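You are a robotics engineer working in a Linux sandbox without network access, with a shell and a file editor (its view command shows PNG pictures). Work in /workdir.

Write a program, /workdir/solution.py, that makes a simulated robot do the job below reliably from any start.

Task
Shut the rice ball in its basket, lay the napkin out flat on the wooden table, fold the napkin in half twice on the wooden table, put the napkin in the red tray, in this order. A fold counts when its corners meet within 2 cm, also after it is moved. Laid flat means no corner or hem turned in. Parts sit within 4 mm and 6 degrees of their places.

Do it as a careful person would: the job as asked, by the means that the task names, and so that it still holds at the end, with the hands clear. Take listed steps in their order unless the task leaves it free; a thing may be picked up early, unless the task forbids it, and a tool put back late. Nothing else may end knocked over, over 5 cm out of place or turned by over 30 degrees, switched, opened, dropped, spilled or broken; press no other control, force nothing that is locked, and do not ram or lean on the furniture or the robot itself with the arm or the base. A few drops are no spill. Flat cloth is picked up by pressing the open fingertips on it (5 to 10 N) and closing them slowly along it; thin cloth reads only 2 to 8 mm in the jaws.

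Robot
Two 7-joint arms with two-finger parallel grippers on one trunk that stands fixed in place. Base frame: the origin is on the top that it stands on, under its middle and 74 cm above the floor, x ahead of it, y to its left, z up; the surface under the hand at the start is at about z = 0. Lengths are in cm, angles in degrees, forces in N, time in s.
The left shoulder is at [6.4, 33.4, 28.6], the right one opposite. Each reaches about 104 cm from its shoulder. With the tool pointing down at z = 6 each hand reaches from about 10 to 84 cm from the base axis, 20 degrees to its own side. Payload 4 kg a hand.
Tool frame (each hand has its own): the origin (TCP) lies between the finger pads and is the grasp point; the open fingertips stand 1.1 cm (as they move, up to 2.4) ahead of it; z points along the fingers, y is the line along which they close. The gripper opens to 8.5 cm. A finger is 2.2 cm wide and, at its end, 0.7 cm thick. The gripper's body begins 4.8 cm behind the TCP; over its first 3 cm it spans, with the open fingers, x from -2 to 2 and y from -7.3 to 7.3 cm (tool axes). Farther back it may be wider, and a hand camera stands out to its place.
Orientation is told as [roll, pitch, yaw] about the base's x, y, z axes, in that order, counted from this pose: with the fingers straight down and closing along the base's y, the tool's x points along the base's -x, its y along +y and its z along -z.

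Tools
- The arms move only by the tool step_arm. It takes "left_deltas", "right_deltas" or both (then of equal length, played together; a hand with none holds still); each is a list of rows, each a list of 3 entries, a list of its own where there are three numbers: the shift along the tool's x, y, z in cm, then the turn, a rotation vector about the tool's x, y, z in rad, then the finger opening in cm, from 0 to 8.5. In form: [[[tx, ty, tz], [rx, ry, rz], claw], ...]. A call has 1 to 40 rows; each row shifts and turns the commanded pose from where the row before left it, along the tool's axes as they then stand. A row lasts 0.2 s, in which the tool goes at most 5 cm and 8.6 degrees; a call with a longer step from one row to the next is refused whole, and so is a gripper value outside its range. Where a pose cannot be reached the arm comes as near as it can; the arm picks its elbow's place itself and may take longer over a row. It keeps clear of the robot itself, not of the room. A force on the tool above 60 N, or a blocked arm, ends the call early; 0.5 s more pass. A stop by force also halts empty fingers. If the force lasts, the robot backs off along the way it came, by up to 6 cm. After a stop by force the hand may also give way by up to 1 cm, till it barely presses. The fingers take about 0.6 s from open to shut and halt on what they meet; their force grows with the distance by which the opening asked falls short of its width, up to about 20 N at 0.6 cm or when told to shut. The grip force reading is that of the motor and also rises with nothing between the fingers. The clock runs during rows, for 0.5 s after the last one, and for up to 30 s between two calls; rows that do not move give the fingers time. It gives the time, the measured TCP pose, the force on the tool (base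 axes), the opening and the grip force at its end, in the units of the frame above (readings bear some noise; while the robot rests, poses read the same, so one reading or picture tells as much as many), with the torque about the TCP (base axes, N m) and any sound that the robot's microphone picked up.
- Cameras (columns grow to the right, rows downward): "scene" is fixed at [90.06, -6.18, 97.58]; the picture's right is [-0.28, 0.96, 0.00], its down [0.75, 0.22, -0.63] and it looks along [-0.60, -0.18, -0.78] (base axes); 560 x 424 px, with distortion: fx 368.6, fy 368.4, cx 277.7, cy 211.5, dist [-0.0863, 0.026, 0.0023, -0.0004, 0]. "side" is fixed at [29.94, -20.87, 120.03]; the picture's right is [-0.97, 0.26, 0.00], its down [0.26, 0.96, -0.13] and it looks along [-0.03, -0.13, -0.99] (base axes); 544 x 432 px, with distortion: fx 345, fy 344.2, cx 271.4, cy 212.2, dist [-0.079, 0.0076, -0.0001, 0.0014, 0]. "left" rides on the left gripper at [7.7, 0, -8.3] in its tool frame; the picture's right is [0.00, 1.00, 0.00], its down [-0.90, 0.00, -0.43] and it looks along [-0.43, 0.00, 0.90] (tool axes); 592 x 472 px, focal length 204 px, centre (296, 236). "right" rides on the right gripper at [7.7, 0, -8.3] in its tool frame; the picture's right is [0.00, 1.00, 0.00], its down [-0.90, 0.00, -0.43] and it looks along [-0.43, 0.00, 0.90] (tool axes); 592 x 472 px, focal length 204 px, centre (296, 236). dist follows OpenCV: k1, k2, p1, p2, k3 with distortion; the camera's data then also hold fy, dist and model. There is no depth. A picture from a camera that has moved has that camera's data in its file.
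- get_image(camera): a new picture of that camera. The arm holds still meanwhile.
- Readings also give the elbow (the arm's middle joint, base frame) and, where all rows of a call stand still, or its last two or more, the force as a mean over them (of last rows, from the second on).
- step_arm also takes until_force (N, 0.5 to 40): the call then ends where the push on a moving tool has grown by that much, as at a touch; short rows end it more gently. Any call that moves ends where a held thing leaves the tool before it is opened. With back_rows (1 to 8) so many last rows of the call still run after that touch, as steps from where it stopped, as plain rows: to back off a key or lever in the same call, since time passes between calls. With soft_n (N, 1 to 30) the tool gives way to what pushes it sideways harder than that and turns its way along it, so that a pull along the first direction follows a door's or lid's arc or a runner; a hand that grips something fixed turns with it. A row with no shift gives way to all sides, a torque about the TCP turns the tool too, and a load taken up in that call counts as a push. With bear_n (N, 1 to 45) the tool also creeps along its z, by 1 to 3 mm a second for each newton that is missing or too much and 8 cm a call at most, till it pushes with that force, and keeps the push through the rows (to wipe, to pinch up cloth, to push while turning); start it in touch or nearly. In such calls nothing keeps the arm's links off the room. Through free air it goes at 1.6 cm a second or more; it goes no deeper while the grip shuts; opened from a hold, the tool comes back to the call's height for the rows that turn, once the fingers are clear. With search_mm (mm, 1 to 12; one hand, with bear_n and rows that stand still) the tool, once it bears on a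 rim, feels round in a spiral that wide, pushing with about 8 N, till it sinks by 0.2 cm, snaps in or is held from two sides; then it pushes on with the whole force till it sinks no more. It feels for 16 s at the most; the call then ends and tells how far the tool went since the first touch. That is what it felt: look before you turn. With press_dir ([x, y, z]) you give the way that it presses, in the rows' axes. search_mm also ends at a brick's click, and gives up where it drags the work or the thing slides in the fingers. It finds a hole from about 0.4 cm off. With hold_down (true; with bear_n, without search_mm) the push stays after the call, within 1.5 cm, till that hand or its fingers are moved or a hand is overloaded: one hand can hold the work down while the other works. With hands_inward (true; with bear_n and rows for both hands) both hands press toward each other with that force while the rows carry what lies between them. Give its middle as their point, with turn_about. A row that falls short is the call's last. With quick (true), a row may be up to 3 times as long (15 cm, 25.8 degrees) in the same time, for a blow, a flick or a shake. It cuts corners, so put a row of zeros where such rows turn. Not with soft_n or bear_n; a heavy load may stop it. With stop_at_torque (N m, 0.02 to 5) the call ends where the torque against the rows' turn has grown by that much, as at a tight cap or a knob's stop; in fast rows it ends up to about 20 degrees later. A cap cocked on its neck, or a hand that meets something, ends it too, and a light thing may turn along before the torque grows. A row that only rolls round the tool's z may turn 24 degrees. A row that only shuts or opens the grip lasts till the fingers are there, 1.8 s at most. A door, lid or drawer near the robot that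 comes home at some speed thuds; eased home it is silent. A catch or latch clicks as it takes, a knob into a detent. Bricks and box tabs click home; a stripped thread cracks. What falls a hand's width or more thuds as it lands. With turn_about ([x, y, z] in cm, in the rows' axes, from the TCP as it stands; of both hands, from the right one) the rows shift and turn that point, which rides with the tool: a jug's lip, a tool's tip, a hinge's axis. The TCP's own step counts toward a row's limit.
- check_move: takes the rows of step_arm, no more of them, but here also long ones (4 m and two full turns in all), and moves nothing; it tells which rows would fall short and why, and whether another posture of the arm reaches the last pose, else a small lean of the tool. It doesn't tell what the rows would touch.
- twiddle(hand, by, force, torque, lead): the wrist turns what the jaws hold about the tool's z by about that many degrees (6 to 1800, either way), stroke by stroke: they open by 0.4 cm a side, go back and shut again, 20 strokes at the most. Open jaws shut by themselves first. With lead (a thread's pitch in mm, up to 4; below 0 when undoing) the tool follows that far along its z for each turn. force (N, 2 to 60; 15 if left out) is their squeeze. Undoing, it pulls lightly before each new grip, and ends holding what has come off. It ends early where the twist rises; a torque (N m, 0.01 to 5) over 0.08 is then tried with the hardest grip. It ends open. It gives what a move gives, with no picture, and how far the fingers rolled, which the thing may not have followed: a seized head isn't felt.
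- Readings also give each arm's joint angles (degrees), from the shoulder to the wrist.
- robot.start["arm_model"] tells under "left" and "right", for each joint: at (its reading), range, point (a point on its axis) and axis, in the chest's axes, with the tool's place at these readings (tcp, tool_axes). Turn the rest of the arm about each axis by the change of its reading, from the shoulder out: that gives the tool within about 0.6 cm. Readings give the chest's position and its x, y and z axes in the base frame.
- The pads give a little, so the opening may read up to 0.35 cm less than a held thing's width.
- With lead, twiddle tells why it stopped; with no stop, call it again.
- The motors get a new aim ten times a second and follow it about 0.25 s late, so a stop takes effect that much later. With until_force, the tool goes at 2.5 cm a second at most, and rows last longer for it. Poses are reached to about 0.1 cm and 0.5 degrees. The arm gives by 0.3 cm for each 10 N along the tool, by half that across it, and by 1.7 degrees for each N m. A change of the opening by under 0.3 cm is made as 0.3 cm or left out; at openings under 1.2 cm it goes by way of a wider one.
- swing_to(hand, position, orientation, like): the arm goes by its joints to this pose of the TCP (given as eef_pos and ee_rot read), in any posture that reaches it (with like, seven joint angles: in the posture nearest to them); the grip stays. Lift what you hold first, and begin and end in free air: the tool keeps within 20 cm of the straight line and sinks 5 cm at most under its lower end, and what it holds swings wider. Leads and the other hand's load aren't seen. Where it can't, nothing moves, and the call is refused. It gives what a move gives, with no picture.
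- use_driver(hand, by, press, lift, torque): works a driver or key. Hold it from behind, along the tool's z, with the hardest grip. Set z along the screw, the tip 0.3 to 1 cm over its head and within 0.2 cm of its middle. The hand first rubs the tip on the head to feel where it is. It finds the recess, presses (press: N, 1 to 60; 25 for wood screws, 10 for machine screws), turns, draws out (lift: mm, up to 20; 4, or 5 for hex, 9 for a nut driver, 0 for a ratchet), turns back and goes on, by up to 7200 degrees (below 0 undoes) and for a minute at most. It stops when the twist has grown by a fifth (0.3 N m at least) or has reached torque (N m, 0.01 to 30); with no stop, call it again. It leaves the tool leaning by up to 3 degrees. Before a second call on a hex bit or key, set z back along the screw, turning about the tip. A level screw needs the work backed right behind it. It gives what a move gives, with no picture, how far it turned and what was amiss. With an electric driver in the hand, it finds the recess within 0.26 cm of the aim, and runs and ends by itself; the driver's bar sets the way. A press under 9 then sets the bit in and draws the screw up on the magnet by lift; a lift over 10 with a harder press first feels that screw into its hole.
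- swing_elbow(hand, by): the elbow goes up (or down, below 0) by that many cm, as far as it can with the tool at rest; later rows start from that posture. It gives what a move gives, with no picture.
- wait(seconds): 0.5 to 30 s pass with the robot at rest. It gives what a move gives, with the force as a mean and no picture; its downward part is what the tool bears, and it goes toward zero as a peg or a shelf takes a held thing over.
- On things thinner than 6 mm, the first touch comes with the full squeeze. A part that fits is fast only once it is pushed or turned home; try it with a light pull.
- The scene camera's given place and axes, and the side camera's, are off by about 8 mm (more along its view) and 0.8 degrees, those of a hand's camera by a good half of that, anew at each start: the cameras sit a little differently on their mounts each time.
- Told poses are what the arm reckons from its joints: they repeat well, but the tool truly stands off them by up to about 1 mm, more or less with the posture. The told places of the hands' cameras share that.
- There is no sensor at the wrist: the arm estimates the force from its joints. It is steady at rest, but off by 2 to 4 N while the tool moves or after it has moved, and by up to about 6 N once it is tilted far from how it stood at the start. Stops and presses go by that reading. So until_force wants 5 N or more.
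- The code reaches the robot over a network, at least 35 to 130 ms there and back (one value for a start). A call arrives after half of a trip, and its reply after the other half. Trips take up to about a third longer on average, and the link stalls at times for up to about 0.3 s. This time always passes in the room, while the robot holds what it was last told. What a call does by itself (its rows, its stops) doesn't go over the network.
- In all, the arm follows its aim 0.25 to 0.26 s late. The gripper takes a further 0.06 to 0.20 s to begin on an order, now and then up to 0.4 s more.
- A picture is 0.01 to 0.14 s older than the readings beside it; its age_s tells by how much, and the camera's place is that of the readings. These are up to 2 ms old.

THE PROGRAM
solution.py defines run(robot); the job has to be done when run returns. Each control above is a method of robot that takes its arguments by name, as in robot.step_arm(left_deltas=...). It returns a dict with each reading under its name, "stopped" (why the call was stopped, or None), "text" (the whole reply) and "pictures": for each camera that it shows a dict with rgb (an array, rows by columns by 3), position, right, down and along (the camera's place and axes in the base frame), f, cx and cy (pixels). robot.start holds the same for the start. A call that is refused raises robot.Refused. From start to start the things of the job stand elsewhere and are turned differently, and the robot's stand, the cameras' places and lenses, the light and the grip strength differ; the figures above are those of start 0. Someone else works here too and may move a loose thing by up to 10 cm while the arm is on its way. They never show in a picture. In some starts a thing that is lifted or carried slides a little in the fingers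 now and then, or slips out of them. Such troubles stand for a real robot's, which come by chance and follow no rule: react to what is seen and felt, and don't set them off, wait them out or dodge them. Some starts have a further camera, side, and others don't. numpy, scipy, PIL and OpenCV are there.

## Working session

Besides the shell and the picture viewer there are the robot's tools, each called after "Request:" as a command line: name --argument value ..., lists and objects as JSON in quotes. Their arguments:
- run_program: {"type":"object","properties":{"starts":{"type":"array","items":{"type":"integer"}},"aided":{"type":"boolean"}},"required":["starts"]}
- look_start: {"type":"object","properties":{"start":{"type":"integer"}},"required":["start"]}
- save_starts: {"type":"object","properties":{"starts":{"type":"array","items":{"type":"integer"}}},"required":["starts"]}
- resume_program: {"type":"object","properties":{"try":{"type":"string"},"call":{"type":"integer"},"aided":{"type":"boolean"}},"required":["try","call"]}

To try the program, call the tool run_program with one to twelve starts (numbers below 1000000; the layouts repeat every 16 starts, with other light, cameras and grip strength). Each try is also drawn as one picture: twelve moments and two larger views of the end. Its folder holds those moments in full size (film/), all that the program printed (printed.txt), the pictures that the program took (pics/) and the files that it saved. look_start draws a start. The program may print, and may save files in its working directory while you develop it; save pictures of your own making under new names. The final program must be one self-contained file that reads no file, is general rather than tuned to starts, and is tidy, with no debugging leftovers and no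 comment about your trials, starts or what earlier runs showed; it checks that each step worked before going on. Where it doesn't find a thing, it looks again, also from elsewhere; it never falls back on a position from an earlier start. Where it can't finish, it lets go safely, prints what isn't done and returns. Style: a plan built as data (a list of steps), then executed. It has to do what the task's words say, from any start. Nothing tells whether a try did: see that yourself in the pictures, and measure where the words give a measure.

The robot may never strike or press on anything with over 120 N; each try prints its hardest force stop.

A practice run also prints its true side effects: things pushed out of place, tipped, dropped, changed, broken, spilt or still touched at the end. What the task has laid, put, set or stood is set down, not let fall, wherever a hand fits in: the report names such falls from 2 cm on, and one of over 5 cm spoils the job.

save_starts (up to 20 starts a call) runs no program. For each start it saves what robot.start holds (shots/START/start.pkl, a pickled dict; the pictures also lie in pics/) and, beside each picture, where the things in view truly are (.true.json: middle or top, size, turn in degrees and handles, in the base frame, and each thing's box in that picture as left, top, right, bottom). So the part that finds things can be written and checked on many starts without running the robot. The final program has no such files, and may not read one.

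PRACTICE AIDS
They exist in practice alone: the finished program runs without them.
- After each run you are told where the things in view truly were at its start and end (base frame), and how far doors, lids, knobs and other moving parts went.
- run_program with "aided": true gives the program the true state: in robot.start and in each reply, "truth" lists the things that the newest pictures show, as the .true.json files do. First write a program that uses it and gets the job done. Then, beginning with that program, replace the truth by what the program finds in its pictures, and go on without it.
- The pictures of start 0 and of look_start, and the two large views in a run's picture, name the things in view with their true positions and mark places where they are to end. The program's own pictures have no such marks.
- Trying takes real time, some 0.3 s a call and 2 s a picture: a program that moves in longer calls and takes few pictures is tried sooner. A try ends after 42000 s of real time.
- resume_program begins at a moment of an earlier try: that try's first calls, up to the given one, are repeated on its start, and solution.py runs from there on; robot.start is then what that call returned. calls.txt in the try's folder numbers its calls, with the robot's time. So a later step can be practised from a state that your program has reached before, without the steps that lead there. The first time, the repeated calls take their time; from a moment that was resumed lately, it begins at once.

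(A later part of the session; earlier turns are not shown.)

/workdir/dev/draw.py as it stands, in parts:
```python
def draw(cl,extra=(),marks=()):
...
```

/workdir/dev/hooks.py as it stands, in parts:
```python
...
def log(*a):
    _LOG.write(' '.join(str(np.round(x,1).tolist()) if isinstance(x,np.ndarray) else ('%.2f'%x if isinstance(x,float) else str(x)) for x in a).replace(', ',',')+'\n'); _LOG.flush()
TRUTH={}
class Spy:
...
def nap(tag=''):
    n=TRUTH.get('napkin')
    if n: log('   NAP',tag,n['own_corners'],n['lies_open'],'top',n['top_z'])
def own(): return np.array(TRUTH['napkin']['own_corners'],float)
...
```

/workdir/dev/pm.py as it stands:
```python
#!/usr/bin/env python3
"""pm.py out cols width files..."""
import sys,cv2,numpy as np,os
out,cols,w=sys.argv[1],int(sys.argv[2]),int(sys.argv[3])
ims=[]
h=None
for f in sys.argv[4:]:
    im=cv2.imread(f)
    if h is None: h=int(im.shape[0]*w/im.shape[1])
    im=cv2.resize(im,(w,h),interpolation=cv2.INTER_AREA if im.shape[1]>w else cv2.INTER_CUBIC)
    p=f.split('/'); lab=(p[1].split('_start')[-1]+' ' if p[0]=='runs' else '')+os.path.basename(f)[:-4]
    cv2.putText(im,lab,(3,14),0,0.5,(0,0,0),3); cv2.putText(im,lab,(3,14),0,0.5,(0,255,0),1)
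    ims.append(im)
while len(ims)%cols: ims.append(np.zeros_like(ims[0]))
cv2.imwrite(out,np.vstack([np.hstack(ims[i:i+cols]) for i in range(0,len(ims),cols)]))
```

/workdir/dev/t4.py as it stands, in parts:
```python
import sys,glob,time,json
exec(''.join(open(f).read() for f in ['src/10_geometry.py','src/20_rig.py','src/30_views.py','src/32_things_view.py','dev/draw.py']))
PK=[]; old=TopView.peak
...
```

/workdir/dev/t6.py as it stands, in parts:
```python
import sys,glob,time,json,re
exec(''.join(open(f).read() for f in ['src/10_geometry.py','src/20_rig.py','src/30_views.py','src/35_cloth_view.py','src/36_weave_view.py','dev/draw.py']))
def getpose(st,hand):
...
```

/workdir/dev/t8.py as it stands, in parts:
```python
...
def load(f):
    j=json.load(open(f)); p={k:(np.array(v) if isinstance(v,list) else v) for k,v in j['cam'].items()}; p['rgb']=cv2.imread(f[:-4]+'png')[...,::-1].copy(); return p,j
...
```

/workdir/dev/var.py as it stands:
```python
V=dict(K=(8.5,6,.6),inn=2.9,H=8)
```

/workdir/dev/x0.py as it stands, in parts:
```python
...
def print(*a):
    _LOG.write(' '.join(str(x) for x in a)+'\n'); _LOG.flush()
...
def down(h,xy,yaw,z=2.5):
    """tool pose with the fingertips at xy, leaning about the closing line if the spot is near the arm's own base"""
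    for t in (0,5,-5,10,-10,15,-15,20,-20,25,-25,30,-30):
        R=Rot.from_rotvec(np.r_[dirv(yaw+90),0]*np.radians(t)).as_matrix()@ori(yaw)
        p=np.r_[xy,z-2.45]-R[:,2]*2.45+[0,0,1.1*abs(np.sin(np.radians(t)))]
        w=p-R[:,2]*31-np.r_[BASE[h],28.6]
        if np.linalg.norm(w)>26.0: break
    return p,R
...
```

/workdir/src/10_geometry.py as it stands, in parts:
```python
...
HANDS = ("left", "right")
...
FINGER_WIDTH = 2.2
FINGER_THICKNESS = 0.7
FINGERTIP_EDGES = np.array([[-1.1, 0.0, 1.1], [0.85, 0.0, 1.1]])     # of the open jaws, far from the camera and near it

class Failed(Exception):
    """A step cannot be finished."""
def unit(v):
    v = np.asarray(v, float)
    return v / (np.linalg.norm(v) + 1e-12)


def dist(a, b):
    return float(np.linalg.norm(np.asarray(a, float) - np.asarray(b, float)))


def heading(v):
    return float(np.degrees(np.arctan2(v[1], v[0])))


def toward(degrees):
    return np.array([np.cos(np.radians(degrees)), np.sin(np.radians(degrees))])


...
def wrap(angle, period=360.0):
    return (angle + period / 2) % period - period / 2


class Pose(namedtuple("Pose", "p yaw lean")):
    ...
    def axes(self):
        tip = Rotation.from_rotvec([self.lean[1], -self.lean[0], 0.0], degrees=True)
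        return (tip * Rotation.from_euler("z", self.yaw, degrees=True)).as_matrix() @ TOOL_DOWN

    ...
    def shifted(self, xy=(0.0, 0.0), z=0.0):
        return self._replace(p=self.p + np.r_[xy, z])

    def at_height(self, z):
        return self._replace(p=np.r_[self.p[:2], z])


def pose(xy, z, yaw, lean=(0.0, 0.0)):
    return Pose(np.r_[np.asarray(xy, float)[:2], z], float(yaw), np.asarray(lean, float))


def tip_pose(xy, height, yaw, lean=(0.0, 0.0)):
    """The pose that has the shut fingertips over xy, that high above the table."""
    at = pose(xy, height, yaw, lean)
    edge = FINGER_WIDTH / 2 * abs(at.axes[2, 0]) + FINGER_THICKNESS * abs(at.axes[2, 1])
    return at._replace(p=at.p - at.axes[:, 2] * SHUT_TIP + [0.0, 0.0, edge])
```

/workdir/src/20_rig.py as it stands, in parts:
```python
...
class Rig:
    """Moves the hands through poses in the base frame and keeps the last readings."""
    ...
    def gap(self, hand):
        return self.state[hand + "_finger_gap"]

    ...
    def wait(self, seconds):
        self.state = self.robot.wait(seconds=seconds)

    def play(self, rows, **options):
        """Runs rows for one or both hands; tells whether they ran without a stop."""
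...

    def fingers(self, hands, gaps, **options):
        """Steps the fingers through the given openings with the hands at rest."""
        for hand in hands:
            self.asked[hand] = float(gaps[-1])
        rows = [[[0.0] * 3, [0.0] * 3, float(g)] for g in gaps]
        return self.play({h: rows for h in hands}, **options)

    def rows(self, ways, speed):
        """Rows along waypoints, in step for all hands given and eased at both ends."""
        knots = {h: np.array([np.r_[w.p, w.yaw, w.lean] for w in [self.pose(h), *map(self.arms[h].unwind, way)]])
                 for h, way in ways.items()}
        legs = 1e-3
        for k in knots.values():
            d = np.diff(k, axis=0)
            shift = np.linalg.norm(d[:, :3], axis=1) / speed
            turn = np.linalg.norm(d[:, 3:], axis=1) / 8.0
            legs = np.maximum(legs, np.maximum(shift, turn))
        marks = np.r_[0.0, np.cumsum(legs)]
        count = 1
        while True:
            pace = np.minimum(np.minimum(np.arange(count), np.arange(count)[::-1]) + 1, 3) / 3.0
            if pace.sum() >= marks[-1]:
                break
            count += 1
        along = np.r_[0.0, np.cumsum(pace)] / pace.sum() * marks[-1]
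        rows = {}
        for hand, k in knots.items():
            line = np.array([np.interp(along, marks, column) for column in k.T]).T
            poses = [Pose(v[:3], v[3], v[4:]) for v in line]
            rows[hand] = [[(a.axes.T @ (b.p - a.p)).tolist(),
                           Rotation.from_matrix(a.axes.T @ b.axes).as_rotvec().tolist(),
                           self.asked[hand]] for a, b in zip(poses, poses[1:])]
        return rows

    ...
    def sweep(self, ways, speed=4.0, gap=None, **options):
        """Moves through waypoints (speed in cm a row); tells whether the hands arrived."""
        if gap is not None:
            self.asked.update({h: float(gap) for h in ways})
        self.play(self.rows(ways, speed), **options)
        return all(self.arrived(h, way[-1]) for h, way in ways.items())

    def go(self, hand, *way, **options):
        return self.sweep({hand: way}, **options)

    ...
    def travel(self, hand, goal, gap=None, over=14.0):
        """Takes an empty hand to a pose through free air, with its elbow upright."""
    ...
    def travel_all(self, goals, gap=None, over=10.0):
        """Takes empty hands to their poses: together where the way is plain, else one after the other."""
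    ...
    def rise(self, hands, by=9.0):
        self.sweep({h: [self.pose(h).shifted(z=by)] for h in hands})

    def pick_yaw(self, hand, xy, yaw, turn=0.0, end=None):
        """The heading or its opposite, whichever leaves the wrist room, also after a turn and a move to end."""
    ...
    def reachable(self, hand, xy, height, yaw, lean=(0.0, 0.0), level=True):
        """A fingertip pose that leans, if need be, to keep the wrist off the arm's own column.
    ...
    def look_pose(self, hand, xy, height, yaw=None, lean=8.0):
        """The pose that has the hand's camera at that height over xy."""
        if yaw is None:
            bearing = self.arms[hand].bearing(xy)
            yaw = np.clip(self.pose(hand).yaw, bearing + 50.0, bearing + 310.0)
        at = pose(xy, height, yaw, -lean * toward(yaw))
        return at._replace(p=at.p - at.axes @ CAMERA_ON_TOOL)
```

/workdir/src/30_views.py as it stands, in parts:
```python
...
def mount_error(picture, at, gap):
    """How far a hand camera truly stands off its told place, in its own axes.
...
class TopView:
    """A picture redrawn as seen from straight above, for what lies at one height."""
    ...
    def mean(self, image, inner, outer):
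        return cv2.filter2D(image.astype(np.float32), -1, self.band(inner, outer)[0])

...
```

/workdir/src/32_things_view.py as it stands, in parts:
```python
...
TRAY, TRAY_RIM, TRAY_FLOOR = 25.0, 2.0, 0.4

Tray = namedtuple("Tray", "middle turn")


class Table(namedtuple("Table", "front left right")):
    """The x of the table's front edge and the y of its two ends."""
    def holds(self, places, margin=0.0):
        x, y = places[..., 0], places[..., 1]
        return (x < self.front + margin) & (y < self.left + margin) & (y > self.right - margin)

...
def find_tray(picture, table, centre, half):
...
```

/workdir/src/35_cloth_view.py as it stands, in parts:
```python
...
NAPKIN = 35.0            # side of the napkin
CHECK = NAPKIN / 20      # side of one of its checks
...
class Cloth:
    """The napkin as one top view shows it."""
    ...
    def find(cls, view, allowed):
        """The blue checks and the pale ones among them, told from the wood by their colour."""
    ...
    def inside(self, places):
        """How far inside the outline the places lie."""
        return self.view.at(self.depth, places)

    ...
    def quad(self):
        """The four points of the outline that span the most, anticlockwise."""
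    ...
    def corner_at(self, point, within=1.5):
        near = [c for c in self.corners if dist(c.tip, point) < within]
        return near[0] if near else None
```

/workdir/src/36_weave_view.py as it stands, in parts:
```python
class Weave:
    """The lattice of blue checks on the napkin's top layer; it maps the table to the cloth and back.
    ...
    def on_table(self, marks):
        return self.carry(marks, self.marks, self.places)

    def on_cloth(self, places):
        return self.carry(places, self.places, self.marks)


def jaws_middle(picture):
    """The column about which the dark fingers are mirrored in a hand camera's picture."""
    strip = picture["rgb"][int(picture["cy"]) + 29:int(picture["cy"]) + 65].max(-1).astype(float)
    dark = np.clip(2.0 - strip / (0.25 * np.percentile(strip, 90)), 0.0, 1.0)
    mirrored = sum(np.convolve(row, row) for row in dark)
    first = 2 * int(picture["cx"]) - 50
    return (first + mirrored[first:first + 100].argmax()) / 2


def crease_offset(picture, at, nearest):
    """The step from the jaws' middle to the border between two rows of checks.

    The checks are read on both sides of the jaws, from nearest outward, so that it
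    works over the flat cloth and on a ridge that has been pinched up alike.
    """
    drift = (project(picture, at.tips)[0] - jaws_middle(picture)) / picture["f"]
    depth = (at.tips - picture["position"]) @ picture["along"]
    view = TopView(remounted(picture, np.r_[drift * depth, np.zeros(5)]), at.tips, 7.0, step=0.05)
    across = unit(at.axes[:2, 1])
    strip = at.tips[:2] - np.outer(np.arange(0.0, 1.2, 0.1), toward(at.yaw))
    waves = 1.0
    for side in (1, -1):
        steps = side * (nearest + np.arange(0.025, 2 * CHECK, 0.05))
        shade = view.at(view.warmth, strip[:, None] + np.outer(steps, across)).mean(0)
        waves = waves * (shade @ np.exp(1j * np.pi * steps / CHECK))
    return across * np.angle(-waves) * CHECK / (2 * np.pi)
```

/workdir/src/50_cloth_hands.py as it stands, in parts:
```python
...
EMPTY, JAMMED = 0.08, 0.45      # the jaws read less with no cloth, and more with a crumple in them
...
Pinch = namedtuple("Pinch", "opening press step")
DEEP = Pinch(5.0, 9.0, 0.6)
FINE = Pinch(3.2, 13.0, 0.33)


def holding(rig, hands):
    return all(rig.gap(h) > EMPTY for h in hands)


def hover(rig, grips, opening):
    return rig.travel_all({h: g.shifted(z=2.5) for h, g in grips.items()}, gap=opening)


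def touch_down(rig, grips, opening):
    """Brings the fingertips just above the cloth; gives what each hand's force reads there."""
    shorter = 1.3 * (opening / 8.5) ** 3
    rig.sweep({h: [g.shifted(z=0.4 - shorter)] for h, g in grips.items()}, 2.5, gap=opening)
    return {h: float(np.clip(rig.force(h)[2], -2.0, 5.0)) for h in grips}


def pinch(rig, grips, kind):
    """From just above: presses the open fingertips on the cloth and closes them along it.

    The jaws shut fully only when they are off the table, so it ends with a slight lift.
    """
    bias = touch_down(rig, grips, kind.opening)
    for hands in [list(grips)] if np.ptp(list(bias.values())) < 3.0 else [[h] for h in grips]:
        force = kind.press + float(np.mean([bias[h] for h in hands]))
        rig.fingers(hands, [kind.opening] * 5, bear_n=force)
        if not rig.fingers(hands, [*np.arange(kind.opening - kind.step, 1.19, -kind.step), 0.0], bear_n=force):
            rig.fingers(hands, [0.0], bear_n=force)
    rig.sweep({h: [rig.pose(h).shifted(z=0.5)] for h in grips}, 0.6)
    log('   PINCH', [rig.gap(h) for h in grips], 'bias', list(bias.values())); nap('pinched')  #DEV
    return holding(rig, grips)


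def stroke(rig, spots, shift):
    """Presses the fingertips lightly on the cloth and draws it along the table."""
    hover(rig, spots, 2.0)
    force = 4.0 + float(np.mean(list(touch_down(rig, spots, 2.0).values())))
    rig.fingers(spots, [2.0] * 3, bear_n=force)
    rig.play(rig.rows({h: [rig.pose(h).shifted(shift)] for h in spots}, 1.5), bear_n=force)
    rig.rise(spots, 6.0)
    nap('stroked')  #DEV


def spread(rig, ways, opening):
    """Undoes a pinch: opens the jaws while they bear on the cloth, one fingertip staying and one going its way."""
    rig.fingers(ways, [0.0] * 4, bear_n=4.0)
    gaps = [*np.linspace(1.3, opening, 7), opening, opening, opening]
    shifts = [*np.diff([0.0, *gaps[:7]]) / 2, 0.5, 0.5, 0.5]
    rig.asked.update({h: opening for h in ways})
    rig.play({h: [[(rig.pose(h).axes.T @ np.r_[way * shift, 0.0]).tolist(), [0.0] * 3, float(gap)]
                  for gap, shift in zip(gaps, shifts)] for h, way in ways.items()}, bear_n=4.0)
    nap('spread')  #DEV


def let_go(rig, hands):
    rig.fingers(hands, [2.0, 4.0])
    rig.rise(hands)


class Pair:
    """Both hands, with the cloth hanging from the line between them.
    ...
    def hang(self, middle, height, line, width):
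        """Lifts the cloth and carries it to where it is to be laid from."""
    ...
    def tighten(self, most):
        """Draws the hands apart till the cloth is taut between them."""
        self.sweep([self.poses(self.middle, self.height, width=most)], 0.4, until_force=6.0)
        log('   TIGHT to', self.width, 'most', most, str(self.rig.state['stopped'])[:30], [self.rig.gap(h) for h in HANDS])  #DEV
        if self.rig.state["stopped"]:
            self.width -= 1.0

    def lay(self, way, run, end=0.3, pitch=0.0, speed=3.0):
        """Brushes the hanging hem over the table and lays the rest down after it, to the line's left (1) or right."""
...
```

```bash
cd /workdir
sed -i 's/\[0.85, 0.0, 1.1\]/[0.96, 0.0, 1.1]/' src/10_geometry.py
python3 - <<'E'
s=open('src/36_weave_view.py').read()
a=s.index('def jaws_middle')
s=s[:a].rstrip()+'''

    def spread_out(self):
        """Whether all of the napkin shows: every blue check, and every corner and hem around them."""
        if len(self.marks) < 90 or not np.allclose(np.ptp(self.marks, axis=0), NAPKIN - 2 * CHECK):
            return False
        low = self.marks.min(0) - CHECK / 2
        seen = np.percentile(self.on_cloth(self.cloth.outline[::3]), [10, 90], axis=0).mean(0)
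        middle = low + NAPKIN / 2 - CHECK * (seen < low + (NAPKIN - CHECK) / 2)
        reach = NAPKIN / 2 - 0.6
        hem = np.c_[np.linspace(-reach, reach, 21), np.full(21, reach)]
        border = np.vstack([hem, -hem, hem[:, ::-1], -hem[:, ::-1]])
        return bool(self.cloth.inside(self.on_table(middle + border)).min() > 0.0)

    def middle_line(self, inset):
        """The ends of the line between two rows of checks that halves the napkin, the rear one first."""
        outline = self.on_cloth(self.cloth.outline[::3])
        across = (np.round(np.percentile(outline[:, 1], [8, 92]).mean() / CHECK - 0.5) + 0.5) * CHECK
        along = outline[abs(outline[:, 1] - across) < 2.5, 0]
        return self.on_table(np.array([[along.min() + inset, across], [along.max() - inset, across]]))


def crease_offset(picture, at, nearest):
    """The step from the jaws' middle to the border between two rows of checks.

    The checks are read on both sides of the jaws, from nearest outward, so that it
    works over the flat cloth and on a ridge that has been pinched up alike.
    """
    view = TopView(picture, at.tips, 7.0, step=0.05)
'''+s[s.index('    across = unit(at.axes[:2, 1])'):]
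open('src/36_weave_view.py','w').write(s)

s=open('src/32_things_view.py').read()
s=s.replace('''Tray = namedtuple("Tray", "middle turn")
''','''
class Tray(namedtuple("Tray", "middle turn")):
    """Where the tray stands and how it is turned."""

    def covers(self, places, margin=0.0):
        sides = np.array([toward(self.turn), toward(self.turn + 90.0)])
        return abs((places - self.middle) @ sides.T).max(-1) < TRAY / 2 + margin

    def rim_pose(self, z):
        """The pose that has the middle of its right-hand rim between the jaws."""
        return pose(self.middle - toward(self.turn + 90.0) * (TRAY / 2 - 0.2), z, self.turn + 180.0)
''')
open('src/32_things_view.py','w').write(s)

s=open('src/50_cloth_hands.py').read()
a=s.index('def pinch'); b=s.index('def stroke')
s=s[:a]+'''def pinch(rig, grips, kind, drifts=None):
    """From above: presses the open fingertips down and closes them, while each hand moves by its drift.

    The jaws shut fully only when they are off the table, so it ends with a slight lift.
    """
    bias = touch_down(rig, grips, kind.opening)
    force = kind.press + float(np.mean(list(bias.values())))
    gaps = [*np.arange(kind.opening - kind.step, 1.19, -kind.step), 0.0]
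    rig.fingers(grips, [kind.opening] * 5, bear_n=force)
    rig.fingers(grips, gaps, drifts, bear_n=force)
    rig.fingers(grips, [0.0], bear_n=force)
    rig.sweep({h: [rig.pose(h).shifted(z=0.5)] for h in grips}, 0.6)
    log('   PINCH', [rig.gap(h) for h in grips], 'bias', list(bias.values())); nap('pinched')  #DEV
    return holding(rig, grips)


'''+s[b:]
a=s.index('def spread'); b=s.index('def let_go')
s=s[:a]+s[b:]
s=s.replace('''def hover(rig, grips, opening):
    return rig.travel_all({h: g.shifted(z=2.5) for h, g in grips.items()}, gap=opening)''','''def hover(rig, grips, opening, height=2.5):
    return rig.travel_all({h: g.shifted(z=height) for h, g in grips.items()}, gap=opening)''')
s=s.replace('''FINE = Pinch(3.2, 13.0, 0.33)
''','''FINE = Pinch(3.2, 13.0, 0.33)
EDGE = Pinch(4.0, 8.0, 0.4)
CORNER = Pinch(6.0, 6.0, 0.5)
''')
s=s.replace("rig.fingers(hands, [2.0, 4.0])","rig.fingers(hands, [2.0, 3.5, 5.0])")
open('src/50_cloth_hands.py','w').write(s)

s=open('src/20_rig.py').read()
a=s.index('    def fingers'); b=s.index('    def rows')
s=s[:a]+'''    def fingers(self, hands, gaps, drifts=None, **options):
        """Steps the fingers through the given openings; a hand with a drift moves that far in step with them."""
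        rows = {}
        for hand in hands:
            steps = np.zeros((len(gaps), 3))
            if drifts and hand in drifts:
                shares = np.diff([self.asked[hand], *gaps]) / (gaps[-1] - self.asked[hand])
                steps = np.outer(shares, self.pose(hand).axes.T @ np.r_[drifts[hand], 0.0])
            rows[hand] = [[step.tolist(), [0.0] * 3, float(gap)] for step, gap in zip(steps, gaps)]
            self.asked[hand] = float(gaps[-1])
        return self.play(rows, **options)

'''+s[b:]
open('src/20_rig.py','w').write(s)
E
cat > src/60_job.py <<'E'


# ---------------------------------------------------------------- looking about

class Job:
    """The robot, and what it has found out about the things on the table."""

    def __init__(self, robot):
        self.rig = Rig(robot)
        self.table = self.tray = self.tray_home = self.basket = self.cloth = None

    def picture_over(self, hand, xy, height, yaw=None):
        self.rig.travel(hand, self.rig.look_pose(hand, xy, height, yaw))
        return self.rig.picture(hand)

    def rest_pose(self, hand):
        """A place at the hand's own side, out of the other's way and view."""
        xy = (36.0, 28.0 if hand == "left" else -36.0)
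        bearing = self.rig.arms[hand].bearing(xy)
        return pose(xy, 24.0, np.clip(self.rig.pose(hand).yaw, bearing + 50.0, bearing + 310.0))

    def rest(self, hand):
        if dist(self.rig.pose(hand).p, self.rest_pose(hand).p) > 2.0:
            self.rig.travel(hand, self.rest_pose(hand))

    def cloth_in(self, picture, centre, half, z=0.1, beside_tray=True):
        view = TopView(picture, centre, half, z)
        allowed = self.table.holds(view.grid, 1.0)
        for arm in self.rig.arms.values():
            allowed &= np.linalg.norm(view.grid - arm.base, axis=-1) > 7.0
        if beside_tray:
            allowed &= ~self.tray.covers(view.grid, 0.7)
        cloth = Cloth.find(view, allowed)
        show(cloth)  #DEV
        return cloth

    def view_cloth(self, centre, height, half, z=0.1, **options):
        """Looks down on the napkin with the right hand's camera, the left hand being out of the way."""
        self.rig.travel_all({"left": self.rest_pose("left"), "right": self.rig.look_pose("right", centre, height)})
        self.cloth = self.cloth_in(self.rig.picture("right"), centre, half, z, **options)
        return self.cloth

    def cloth_below(self, hand, z=0.1):
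        """The part of the napkin around the place that the hand hovers over."""
        return self.cloth_in(self.rig.picture(hand), self.rig.pose(hand).tips, 11.0, z)

    @property
    def work_place(self):
        """The middle of the clear part of the table, where the napkin is laid out."""
        return np.array([self.table.front - 20.0, min(-2.0, self.table.left - TRAY - 22.5)])


def calibrate(job, hand, spot):
    """Finds how the hand's camera sits on its mount, from two pictures that agree."""
    rig, found = job.rig, []
    for shift, z in ((0.0, 12.0), (3.0, 14.0), (-3.0, 10.0), (6.0, 17.0), (-6.0, 8.0), (0.0, 22.0)):
        rig.travel(hand, pose(np.add(spot, (shift, 0.0)), z, 90.0), gap=8.5, over=8.0)
        error = mount_error(rig.picture(hand), rig.pose(hand), rig.gap(hand))
        log('   CAL', hand, None if error is None else np.round(error * 10))  #DEV
        if error is not None:
            agreeing = [e for e in found if dist(e, error) < 0.15]
            if agreeing:
                rig.mounts[hand] += (agreeing[0] + error) / 2
                return
            found.append(error)
    if found:
        rig.mounts[hand] += np.median(found, axis=0)


# ---------------------------------------------------------------- the tray

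def look_at_tray(job):
    last = job.tray.middle
    for shift, height in (((0.0, -6.0), 36.0), ((0.0, -10.0), 46.0), ((-6.0, -16.0), 46.0), ((6.0, -4.0), 46.0)):
        spot = last + shift
        picture = job.picture_over("left", (spot[0], min(spot[1], job.table.left - 20.0)), height, 180.0)
        tray = find_tray(picture, job.table, last, 32.0)
        log('   TRAY', tray, TRUTH.get('red tray', {}).get('centre'), TRUTH.get('red tray', {}).get('yaw'))  #DEV
        if tray:
            job.tray = tray
            return tray
    raise Failed("the tray is not to be seen")


def slide_tray(job, goal, within):
    """Takes the tray by its rim and slides it along the table, till it is seen to stand at the goal."""
    rig = job.rig
    job.rest("right")
    for attempt in range(5):
        tray = look_at_tray(job)
        turn = wrap(goal.turn - tray.turn, 90.0)
        if dist(tray.middle, goal.middle) < within and abs(turn) < 4.0:
            return True
        if attempt < 4 and rig.travel("left", tray.rim_pose(6.5), gap=3.2, over=10.0):
            if rig.go("left", tray.rim_pose(3.4), speed=2.5, until_force=12.0):
                rig.fingers(["left"], [0.0, 0.0])
                if rig.gap("left") > 0.15:
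                    rig.go("left", Tray(goal.middle, tray.turn + turn).rim_pose(3.4), speed=3.0)
                    job.tray = goal
                rig.fingers(["left"], [2.5])
            rig.rise(["left"])
    return False
E
cat > src/80_folds.py <<'E'


# ---------------------------------------------------------------- folding the napkin and putting it away

def ends_of(cloth):
    """The rear and the front pair of the outline's four corners, the left one of each first."""
    corners = sorted(cloth.quad(), key=lambda p: p[0])
    return [np.array(sorted(pair, key=lambda p: -p[1])) for pair in (corners[:2], corners[2:])]


def measures(cloth, lengths, widths):
    """Whether the outline is a quadrangle with its sides along x and along y within these ranges."""
    if cloth is None:
        return False
    rear, front = ends_of(cloth)
    along, across = np.linalg.norm(front - rear, axis=1), [dist(*rear), dist(*front)]
    log('   SIDES', along, np.array(across), 'fill %.3f' % (cloth.area / np.mean(along) / np.mean(across))); mismatch('')  #DEV
    return (lengths[0] < min(along) and max(along) < lengths[1] and widths[0] < min(across) and max(across) < widths[1]
            and 0.93 < cloth.area / np.mean(along) / np.mean(across) < 1.07)


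def pinch_middle_line(job):
    """Pinches up both ends of the line that is to be the crease; tells whether both pinches sit on it."""
    rig = job.rig
    ends = Weave(job.cloth).middle_line(2.0)
    line = heading(ends[1] - ends[0])
    grips = {h: rig.reachable(h, end, 0.0, rig.pick_yaw(h, end, line)) for h, end in zip(HANDS, ends)}
    hover(rig, grips, FINE.opening)
    for hand in HANDS:
        at = rig.pose(hand)
        offset = crease_offset(rig.picture(hand), at, 0.0)
        log('   HOVER', hand, offset)  #DEV
        grips[hand] = at.shifted(offset).at_height(grips[hand].p[2])
    pinch(rig, grips, FINE)
    errors = [np.linalg.norm(crease_offset(rig.picture(h), rig.pose(h), 1.6)) for h in HANDS]
    log('   ERR', np.array(errors) * 10)  #DEV
    if max(errors) < 0.4 and all(EMPTY < rig.gap(h) < 0.6 for h in HANDS):
        return True
    rig.fingers(HANDS, [3.0])
    rig.rise(HANDS, 4.0)
    stroke(rig, {h: g.shifted((0.0, -11.0)) for h, g in grips.items()}, (0.0, -5.0))
    return False


def fold_once(job):
    """Lifts the napkin by its middle line, so that the halves hang together, and lays it down to the right."""
    rig = job.rig
    for _ in range(4):
        if pinch_middle_line(job):
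            break
        cloth = job.view_cloth(job.cloth.middle, 43.0, 26.0)
        if cloth is None or cloth.area < 0.9 * NAPKIN ** 2 or len(Weave(cloth).marks) < 70:
            return False
    else:
        return False
    pair = Pair(rig)
    start = np.array([job.table.front - 22.5, 4.5])
    pair.hang(start, (NAPKIN - FINE.opening) / 2 + 2.4, 0.0, pair.width + 0.3)
    rig.wait(1.0)
    pair.lay(-1, 24.0, 0.4, speed=2.2)
    rig.fingers(HANDS, [1.5])
    rig.sweep({h: [rig.pose(h).shifted((0.0, -ahead), up) for ahead, up in ((1.5, 1.5), (3.0, 5.0), (3.0, 12.0))]
               for h in HANDS}, 2.5, gap=2.5)
    return measures(job.view_cloth(start - (0.0, 15.0), 38.0, 24.0, 0.2), (33.5, 36.2), (16.0, 18.4))


def fold_again(job):
    """Takes the rear edge by its middle, carries it over to the front edge and brushes it down."""
    rig, hand = job.rig, "left"
    rear, front = (ends.mean(0) for ends in ends_of(job.cloth))
    way, outside = unit(front - rear), 0.4
    spot = rear + way * (EDGE.opening / 2 - outside)
    grip = rig.reachable(hand, spot, 0.0, rig.pick_yaw(hand, spot, heading(way) + 90.0, end=front))
    job.rest("right")
    hover(rig, {hand: grip}, EDGE.opening, 10.0)
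    cloth = job.cloth_below(hand, 0.2)
    edge = cloth.outline[np.linalg.norm(cloth.outline - rear, axis=1) < 2.0] if cloth else []
    if len(edge) < 20:
        return False
    log('   EDGE', rear, float((edge.mean(0) - rear) @ way))  #DEV
    grip = grip.shifted(way * ((edge.mean(0) - rear) @ way))
    pinch(rig, {hand: grip}, EDGE, {hand: way * EDGE.opening / 2})
    held, carry = rig.pose(hand), NAPKIN - 2 * (EDGE.opening - outside)

    def along(gone, height):
        return tip_pose(held.tips[:2] + way * gone, height, held.yaw, held.lean)

    arc = ((0.02, 2.0), (0.15, 5.6), (0.5, 8.0), (0.85, 5.6), (1.0, 2.5), (1.0, 0.9))
    rig.go(hand, *[along(carry * share, height) for share, height in arc], speed=2.0)
    nap('down')  #DEV
    rig.fingers([hand], np.linspace(1.3, 3.0, 4))
    nap('opened')  #DEV
    rig.go(hand, along(carry + 6.0, 1.2), speed=1.0)
    rig.rise([hand])
    return measures(job.view_cloth(front - way * NAPKIN / 4, 30.0, 16.0, 0.3), (16.0, 18.6), (16.0, 18.6))


def put_in_tray(job):
    """Lifts the folded napkin by its two front corners and lays it into the tray, which is brought alongside."""
    rig = job.rig
    beside = Tray(np.array([min(39.0, job.table.front - 12.0), job.cloth.outline[:, 1].max() + TRAY / 2 + 4.5]), 0.0)
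    if not slide_tray(job, beside, 1.5):
        raise Failed("the tray could not be brought to the napkin")
    tips = ends_of(job.cloth)[1]
    line = heading(tips[1] - tips[0])
    if not take_corners(job, {"left": (tips[0], toward(line - 45.0)), "right": (tips[1], toward(line - 135.0))}, True):
        let_go(rig, HANDS)
        return False
    pair = Pair(rig)
    end = job.tray.middle + toward(job.tray.turn) * (NAPKIN / 4 - 0.3)
    pair.hang(end - toward(job.tray.turn) * 23.0, NAPKIN / 2 + 1.5, job.tray.turn - 90.0, pair.width)
    rig.picture('scene'); log('   HELD', [rig.gap(h) for h in HANDS])  #DEV
    pair.lay(1, 23.0, TRAY_FLOOR + 0.4, speed=2.2)
    let_go(rig, HANDS)
    job.view_cloth(job.tray.middle, 30.0, 16.0, TRAY_FLOOR + 0.3, beside_tray=False)
    mismatch('tray')  #DEV
    return True
E
cat > src/70_flatten.py <<'E'


# ---------------------------------------------------------------- laying the napkin out

CORNER_DEPTH = 1.3       # how far inside its tip a corner is taken


def take_corners(job, corners, cameras_out=False, turns=None):
    """Squeezes each corner, given by its tip and the way into the cloth, between the fingertips.

    That draws in the hem, so each hand gives way toward the other as it closes.
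    """
    rig, grips = job.rig, {}
    for hand, (tip, inward) in corners.items():
        spot = tip + inward * CORNER_DEPTH
        yaw = heading(inward) if cameras_out else rig.pick_yaw(hand, spot, heading(inward), (turns or {}).get(hand, 0.0))
        grips[hand] = rig.reachable(hand, spot, 0.0, yaw)
    hover(rig, grips, CORNER.opening, 10.0)
    for hand, (tip, _) in corners.items():
        cloth = job.cloth_below(hand)
        corner = cloth and cloth.corner_at(tip)
        log('   CORNER', hand, tip, corner and (corner.tip - tip) * 10)  #DEV
        if corner:
            grips[hand] = grips[hand].shifted(corner.tip - tip)
    left, right = ((grips.get(h) or rig.pose(h)).tips[:2] for h in HANDS)
    give = unit(right - left) * 0.75 * (CORNER_DEPTH + FINGER_WIDTH / 2)
    return pinch(rig, grips, CORNER, {"left": give, "right": -give})


def lay_curtain(job, way):
    """Lets the napkin hang from the hem between the hands and lays it down, forward (way 1) or backward."""
    pair, drop = Pair(job.rig), NAPKIN - 2.0
    end = job.work_place + (way * (NAPKIN / 2 - 1.0) - 0.5, 0.0)
    pair.hang(end - (way * (drop + 2.0), 0.0), drop + 2.0, -90.0, min(pair.width, 28.0))
    pair.tighten(32.0)
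    pair.lay(way, drop + 2.0)
    let_go(job.rig, HANDS)
E
cat >> dev/hooks.py <<'E'
def mismatch(tag):
    if 'napkin' in TRUTH:
        oc=own(); log('   MISS',tag,sorted(round(dist(oc[i],oc[j]),1) for i in range(4) for j in range(i)),'top',TRUTH['napkin']['top_z'],'open',TRUTH['napkin']['lies_open'])
SHOWN=[0]
def show(cl):
    SHOWN[0]+=1; nap('v%02d'%SHOWN[0])
    if cl is not None: cv2.imwrite('v%02d.png'%SHOWN[0],draw(cl,own() if 'napkin' in TRUTH else np.zeros((0,3))))
def resumed(robot,cal=True):
    robot=Spy(robot); job=Job(robot); T=TRUTH; job.rig.picture('scene'); tb=T['wooden table']['top']
    job.table=Table(tb[0]+39,tb[1]+69.5,tb[1]-69.5); job.tray=job.tray_home=Tray(np.array(T['red tray']['centre'][:2]),wrap(T['red tray']['yaw'],90))
    if cal is True:
        job.rest('left'); calibrate(job,'right',(32,-42)); job.rest('right'); calibrate(job,'left',(32,-42)); log('MOUNTS',{h:m.round(2).tolist() for h,m in job.rig.mounts.items()})
    else: job.rig.mounts={h:np.array(m) for h,m in cal.items()}
    return job
def C(): return np.array(TRUTH['napkin']['centre'][:2])
E
cat > dev/e20.py <<'E'
def run(robot):
    job=resumed(robot); cl=job.view_cloth(C(),43,26); log('FLAT',Weave(cl).spread_out())
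    tips=ends_of(cl)[1]; line=heading(tips[1]-tips[0])
    take_corners(job,{'left':(tips[0],toward(line-45)),'right':(tips[1],toward(line-135))}); lay_curtain(job,1)
    cl=job.view_cloth(C(),43,26); log('FLAT',Weave(cl).spread_out())
    log('FOLD1',fold_once(job)); log('FOLD2',fold_again(job)); log('TRAY',put_in_tray(job))
E
cat > dev/bv.sh <<'E'
#!/bin/bash
# bv.sh experiment "dict args"
cd /workdir; echo "V=dict($2)" > dev/var.py; dev/build.sh dev/var.py $1
E
cat dev/draw.py; dev/bv.sh dev/e20.py ""
```

```text
def draw(cl,extra=(),marks=()):
    t=cl.view; im=t.rgb[...,::-1].copy()
    cv2.drawContours(im,cv2.findContours(cl.mask.astype(np.uint8),cv2.RETR_EXTERNAL,cv2.CHAIN_APPROX_NONE)[0],-1,(0,255,0),1)
    I=lambda p:tuple(int(x) for x in t.pixels(p).round())
    for c in cl.corners:
        col=(255,0,255) if c.match>0.7 else (0,200,255)
        for d in (c.u,c.v): cv2.line(im,I(c.tip),I(c.tip+d*5),col,1)
        if c.match>0.45: cv2.putText(im,'%.2f'%c.match,I(c.tip+[-.5,0]),0,.55,(0,0,0),1)
    for i,c in enumerate(extra): cv2.circle(im,I(c),3,(0,0,255),-1); cv2.putText(im,str(i),I(np.array(c[:2])+[1.8,.3]),0,.6,(0,0,255),2)
    for c in marks: cv2.drawMarker(im,I(c),(0,160,0),0,12,2)
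    return im
def load(f):
    import json
    d=json.load(open(f[:-4]+'.json')); p=d.get('cam',d); p['rgb']=cv2.imread(f)[...,::-1].copy(); p['position']=np.array(p['position'])
    return p,d.get('truth'),d.get('state')
```

Request:
resume_program --try "008_start8" --call 55 --aided true

```text
start 8: the program ran to its end; ended at 300 s after 97 calls; force stops 0; side effects: rice tray was pushed out of place; picture: runs/041_start8/film.png
truly, at the start (base frame, cm): rice basket middle [43.1, -49.0, 4.0], turned 123.0 degrees; sticky rice ball middle [48.7, -63.7, 3.2], turned 20.0 degrees; woven lid middle [40.3, -83.8, 3.6], turned 51.0 degrees; napkin middle [21.2, -77.9, 1.6], its own corners [[25.7, -77.8, 0.1], [26.7, -87.9, 1.8], [17.1, -89.8, 0.1], [12.7, -62.8, 0.3]], 36% lying open; wooden table top [16.5, -22.5, 0.0], turned -90.0 degrees; rice tray top [35.8, 3.7, 0.4], turned 58.0 degrees; red tray middle [35.8, 3.7, 1.0], turned 58.0 degrees; rice board middle [43.3, -70.4, 0.5], turned 82.0 degrees
truly, at the end (base frame, cm): rice basket middle [43.1, -49.0, 4.0], turned 123.0 degrees; sticky rice ball middle [48.7, -63.7, 3.2], turned 20.0 degrees; woven lid middle [40.3, -83.8, 3.6], turned 51.0 degrees; napkin middle [40.2, 14.1, 1.0], its own corners [[49.6, 21.3, 1.9], [49.3, 21.1, 1.8], [49.0, 21.7, 1.2], [46.4, 22.3, 1.5]], 24% lying open; wooden table top [16.5, -22.5, 0.0], turned -90.0 degrees; rice tray top [39.8, 14.9, 0.4], turned 90.0 degrees; red tray middle [39.8, 14.9, 1.0], turned 90.0 degrees
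```

```bash
cd /workdir && d=$(ls -d runs/* | tail -1); grep -vE "^#" $d/log.txt | cut -c1-130; grep -E "^#.*!!" $d/log.txt | cut -c1-250 | head; python3 dev/pm.py v/a.png 5 330 $d/v*.png
```

```text
   CAL right [-3.0,1.0,-4.0]
   CAL right [-3.0,1.0,-4.0]
   CAL left None
   CAL left None
   CAL left None
   CAL left None
   CAL left None
   CAL left None
MOUNTS {'left': [0.0,0.0,0.0],'right': [-0.26,0.13,-0.44]}
   NAP v01 [[17.1,13.8,0.9],[52.0,14.5,0.2],[52.3,-19.9,0.1],[17.7,-20.7,0.9]] 0.96 top 1.00
FLAT True
   NAP v02 [[17.1,13.8,0.9],[52.0,14.5,0.2],[52.3,-19.9,0.1],[17.7,-20.7,0.9]] 0.96 top 1.00
   CORNER left [52.0,14.0] [-1.3,14.5]
   NAP v03 [[17.1,13.8,0.9],[52.0,14.5,0.2],[52.3,-19.9,0.1],[17.7,-20.7,0.9]] 0.96 top 1.00
   CORNER right [52.3,-19.9] [0.4,-1.7]
   PINCH [0.12,0.16] bias [1.5,-0.1]
   NAP pinched [[17.7,14.1,0.9],[51.2,13.0,0.2],[52.1,-18.0,0.8],[18.5,-20.8,0.9]] 0.91 top 1.90
   NAP hung [[12.4,13.9,3.8],[16.5,12.3,34.9],[17.3,-16.9,35.7],[12.7,-18.9,4.9]] 0.19 top 36.50
   TIGHT to 32.04 most 32.00 None [0.12,0.16]
   NAP laid [[18.7,14.7,0.7],[51.8,14.1,0.1],[52.3,-18.5,1.0],[19.3,-19.9,0.8]] 0.89 top 2.40
   NAP v04 [[18.7,14.7,0.7],[52.8,14.0,0.1],[52.2,-18.9,0.5],[19.3,-19.9,0.8]] 0.91 top 2.40
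FLAT False
   HOVER left [-0.0,0.2]
   HOVER right [-0.0,0.1]
   PINCH [0.23,0.21] bias [1.2,0.7]
   NAP pinched [[17.7,12.7,0.7],[52.8,13.8,0.1],[53.6,-17.7,0.1],[18.7,-18.4,0.9]] 0.89 top 2.50
   ERR [0.6,1.9]
   NAP hung [[15.4,6.1,2.5],[49.7,6.7,2.0],[49.8,6.7,2.0],[15.9,3.5,2.9]] 0.10 top 19.70
   NAP laid [[15.3,-3.4,0.8],[50.4,-3.5,0.4],[50.8,-3.5,0.4],[15.3,-3.7,0.1]] 0.47 top 3.20
   NAP v05 [[15.3,-3.4,0.8],[50.4,-3.5,0.5],[50.8,-3.4,0.5],[15.3,-3.7,0.1]] 0.49 top 2.70
   SIDES [37.9,32.9] [17.2,17.5] fill 1.006
   MISS  [0.4,0.8,35.1,35.1,35.5,35.5] top 2.70 open 0.49
FOLD1 False
   NAP v06 [[15.3,-3.4,0.8],[50.4,-3.5,0.5],[50.8,-3.4,0.5],[15.3,-3.7,0.1]] 0.49 top 2.70
   EDGE [14.5,-12.1] 0.63
   PINCH [0.48] bias [1.4]
   NAP pinched [[16.3,-4.1,2.8],[50.3,-3.4,0.5],[50.7,-3.4,0.4],[15.5,-4.7,0.1]] 0.47 top 2.80
   NAP down [[44.3,-4.2,3.3],[50.3,-3.4,0.5],[50.7,-3.4,0.5],[43.4,-8.3,0.8]] 0.25 top 3.30
   NAP opened [[50.4,-3.7,1.5],[50.4,-3.4,0.5],[50.6,-3.4,0.5],[47.4,-5.6,4.0]] 0.25 top 4.00
   NAP v07 [[50.5,-3.7,0.5],[50.5,-3.4,0.5],[50.7,-3.4,0.4],[48.9,-4.3,3.0]] 0.25 top 3.00
   SIDES [17.2,16.6] [17.4,17.2] fill 1.064
   MISS  [0.2,0.3,0.4,3.0,3.1,3.3] top 3.00 open 0.25
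FOLD2 True
   TRAY Tray(middle=array([34.94165802,31.93131638]),turn=-0.5669479370117188) [35.7,32.5,1.0] 90.00
   TRAY Tray(middle=array([38.97215271,14.28798676]),turn=-0.5941848754882812) [39.8,14.9,1.0] 90.00
   NAP v08 [[50.5,-3.7,0.5],[50.5,-3.4,0.5],[50.7,-3.4,0.4],[48.9,-4.3,3.0]] 0.25 top 3.00
   CORNER left [50.6,-3.4] [-3.4,-8.5]
   NAP v09 [[50.5,-3.7,0.5],[50.5,-3.4,0.5],[50.7,-3.4,0.4],[48.9,-4.3,3.0]] 0.25 top 3.00
   CORNER right [50.1,-20.6] [-1.7,-3.6]
   PINCH [0.32,0.32] bias [2.1,1.3]
   NAP pinched [[50.9,-5.4,1.9],[50.4,-6.1,2.3],[51.0,-5.5,1.0],[47.1,-6.6,3.0]] 0.20 top 4.60
   NAP hung [[26.0,21.6,20.6],[25.5,20.9,21.0],[26.0,21.5,19.7],[21.7,21.5,19.2]] 0.10 top 22.10
   HELD [0.32,0.32]
   NAP laid [[49.1,21.0,2.6],[48.6,20.3,3.0],[49.1,20.9,1.8],[45.6,21.2,1.7]] 0.21 top 4.40
   NAP v10 [[49.6,21.3,1.9],[49.3,21.1,1.8],[49.0,21.7,1.2],[46.4,22.3,1.5]] 0.24 top 3.30
   MISS tray [0.4,0.9,1.0,2.7,3.2,3.4] top 3.30 open 0.24
TRAY True
#9 t=152.3 step_ L [33.0,-26.9,14.7] [0,0,89] g8.49/0 F[2,2,0] el[25,3,51] j7=17 !! left hand out of reach,approached as far as the arm can: row 13 (row 13: the arm would meet the other arm; short by 1.0 cm and 0.0 degrees)
#11 t=153.2 step_ L [33.0,-27.0,14.8] [0,0,89] g8.49/0 F[2,3,0] el[25,3,51] j7=17 !! left hand out of reach,approached as far as the arm can: row 1 (row 1: the arm would meet the other arm; short by 1.2 cm and 0.0 degrees)
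#13 t=154.1 step_ L [33.0,-27.0,14.8] [0,1,89] g8.49/0 F[2,3,-1] el[25,3,51] j7=17 !! left hand out of reach,approached as far as the arm can: row 1 (row 1: the arm would meet the other arm; short by 1.4 cm and 0.0 degrees)
#15 t=155.0 step_ L [33.0,-27.0,14.8] [0,1,89] g8.49/0 F[2,3,0] el[25,3,51] j7=17 !! left hand out of reach,approached as far as the arm can: row 1 (row 1: the arm would meet the other arm; short by 1.3 cm and 0.0 degrees)
#17 t=155.8 step_ L [33.0,-27.0,14.8] [0,1,89] g8.49/0 F[2,3,0] el[25,3,51] j7=17 !! left hand out of reach,approached as far as the arm can: row 1 (row 1: the arm would meet the other arm; short by 1.5 cm and 0.0 degrees)
#19 t=156.8 step_ L [33.0,-27.0,14.8] [0,1,89] g8.49/0 F[2,3,0] el[25,3,51] j7=17 !! left hand out of reach,approached as far as the arm can: row 1 (row 1: the arm would meet the other arm; short by 1.4 cm and 0.0 degrees)
#32 t=179.3 swing R [16.6,-16.2,37.4] [0,0,135] g0.16/31 F[0,-1,0] el[-4,-40,69] j7=-94 !! right hand out of reach,approached as far as the arm can: row 1
#94 t=297.4 step_ L [41.7,23.9,18.2] [0,0,-137] g4.99/0 F[0,1,1] el[17,29,69] j7=-52 R [41.7,12.9,16.0] [0,3,133] g4.99/0 F[2,-1,0] el[30,-14,57] j7=-116 !! right hand out of reach,approached as far as the arm can: row 3 (row 3: the arm would meet th
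#96 t=300.1 step_ R [36.4,17.4,19.4] [0,7,133] g4.99/0 F[0,-1,-1] el[26,-10,57] j7=-122 !! right hand out of reach,approached as far as the arm can: row 4 (row 4: the arm would meet the other arm; short by 1.6 cm and 1.0 degrees)
```

View /workdir/v/a.png

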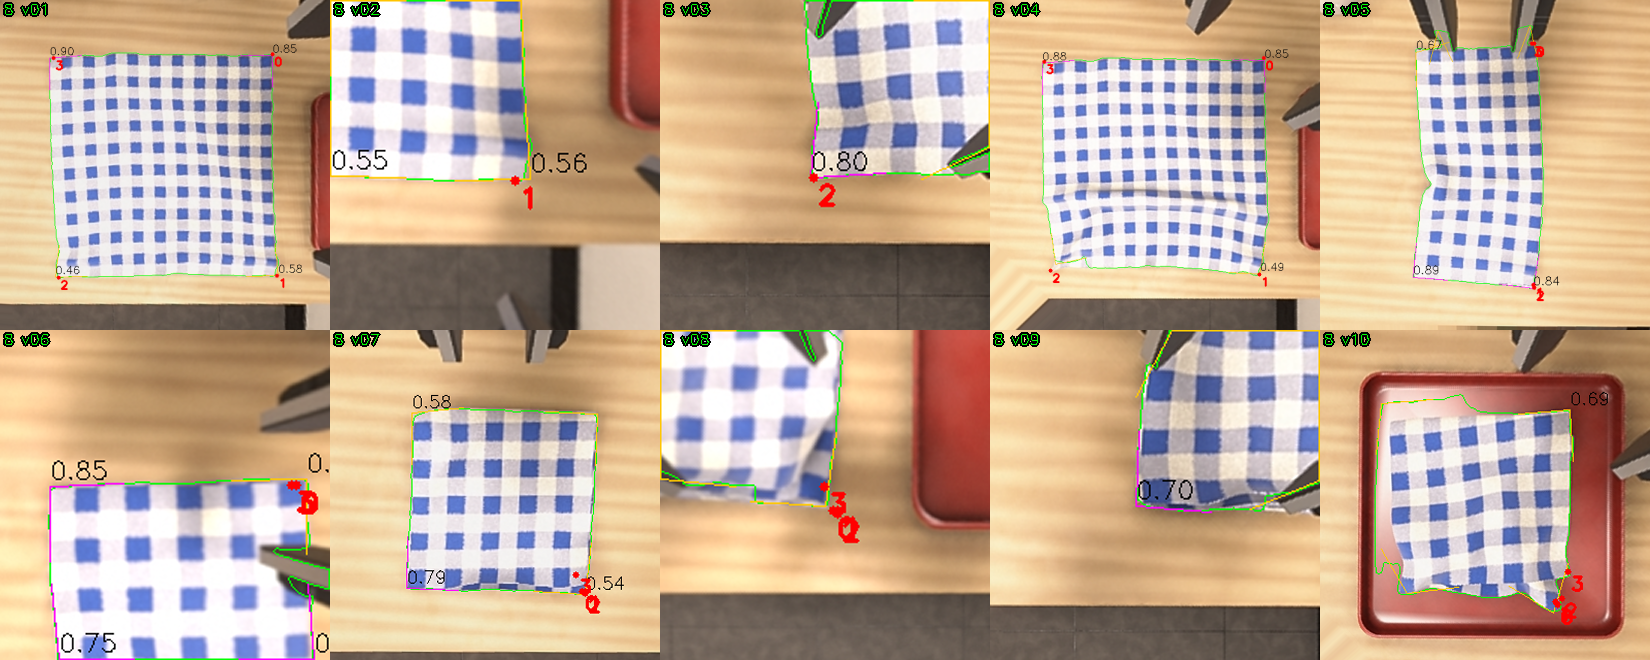

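```bash
cd /workdir
python3 - <<'E'
import json,glob,numpy as np
R=[]
for n in range(16):
    T={}
    for f in glob.glob('shots/%d/pics/*.true.json'%n):
        for t in json.load(open(f))['things']: T[t['name']]=t
    c=lambda k:np.array(T[k]['centre'][:2]); d=lambda a,b:round(float(np.linalg.norm(c(a)-c(b))))
    R.append((d('sticky rice ball','woven lid'),d('sticky rice ball','rice basket'),d('woven lid','rice basket'),d('woven lid','napkin'),c('sticky rice ball').round().tolist(),c('woven lid').round().tolist(),c('napkin').round().tolist(),T['wooden table']['top'][:2]))
for r in R: print(*r)
E
ls runs/010_start16/p0*.png | xargs -n1 basename | tr '\n' ' '; grep -n "" runs/041_start8/log.txt | grep -E "pic right|FOLD|pic left" | cut -c1-30 | tr '\n' ' '
```

```text
20 19 26 21 [54.0, -68.0] [37.0, -78.0] [16.0, -73.0] [16.5, -22.5]
16 23 32 25 [55.0, -67.0] [43.0, -77.0] [19.0, -72.0] [16.5, -17.5]
19 12 30 22 [37.0, -66.0] [38.0, -85.0] [16.0, -86.0] [16.5, -27.5]
15 14 29 19 [45.0, -64.0] [39.0, -78.0] [20.0, -78.0] [16.5, -22.5]
16 20 28 21 [51.0, -68.0] [36.0, -75.0] [15.0, -75.0] [16.5, -22.5]
33 11 24 25 [45.0, -43.0] [45.0, -76.0] [20.0, -77.0] [16.5, -22.5]
12 34 32 17 [46.0, -91.0] [35.0, -88.0] [18.0, -87.0] [16.5, -27.5]
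19 15 34 27 [44.0, -65.0] [38.0, -83.0] [12.0, -76.0] [16.5, -22.5]
22 16 35 20 [49.0, -64.0] [40.0, -84.0] [21.0, -78.0] [16.5, -22.5]
21 18 32 20 [34.0, -63.0] [43.0, -82.0] [23.0, -79.0] [16.5, -22.5]
19 17 35 19 [39.0, -68.0] [38.0, -87.0] [19.0, -84.0] [16.5, -27.5]
21 20 37 24 [46.0, -72.0] [33.0, -87.0] [10.0, -81.0] [11.5, -27.5]
17 17 31 25 [39.0, -60.0] [41.0, -77.0] [16.0, -80.0] [16.5, -22.5]
16 23 32 32 [36.0, -71.0] [48.0, -81.0] [17.0, -73.0] [16.5, -22.5]
18 13 30 26 [39.0, -59.0] [42.0, -77.0] [16.0, -77.0] [16.5, -22.5]
18 20 34 24 [34.0, -64.0] [36.0, -82.0] [12.0, -75.0] [16.5, -22.5]
p003_left.png p005_right.png p007_right.png p010_right.png p012_right.png p014_right.png p016_right.png p025_right.png p029_right.png p031_right.png p035_right.png p037_right.png p042_right.png 5:#5 pic right 8:#7 pic right 12:#10 pic left 15:#12 pic left 18:#14 pic left 21:#16 pic left 24:#18 pic left 27:#20 pic left 31:#22 pic right 35:#24 pic left 38:#25 pic right 58:#38 pic right 62:#40 pic left 64:#41 pic right 73:#47 pic left 74:#48 pic right 84:#55 pic right 88:FOLD1 False 91:#58 pic left 108:#69 pic right 112:FOLD2 True 115:#72 pic left 124:#80 pic left 127:#82 pic left 130:#83 pic right 151:#97 pic right 
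```

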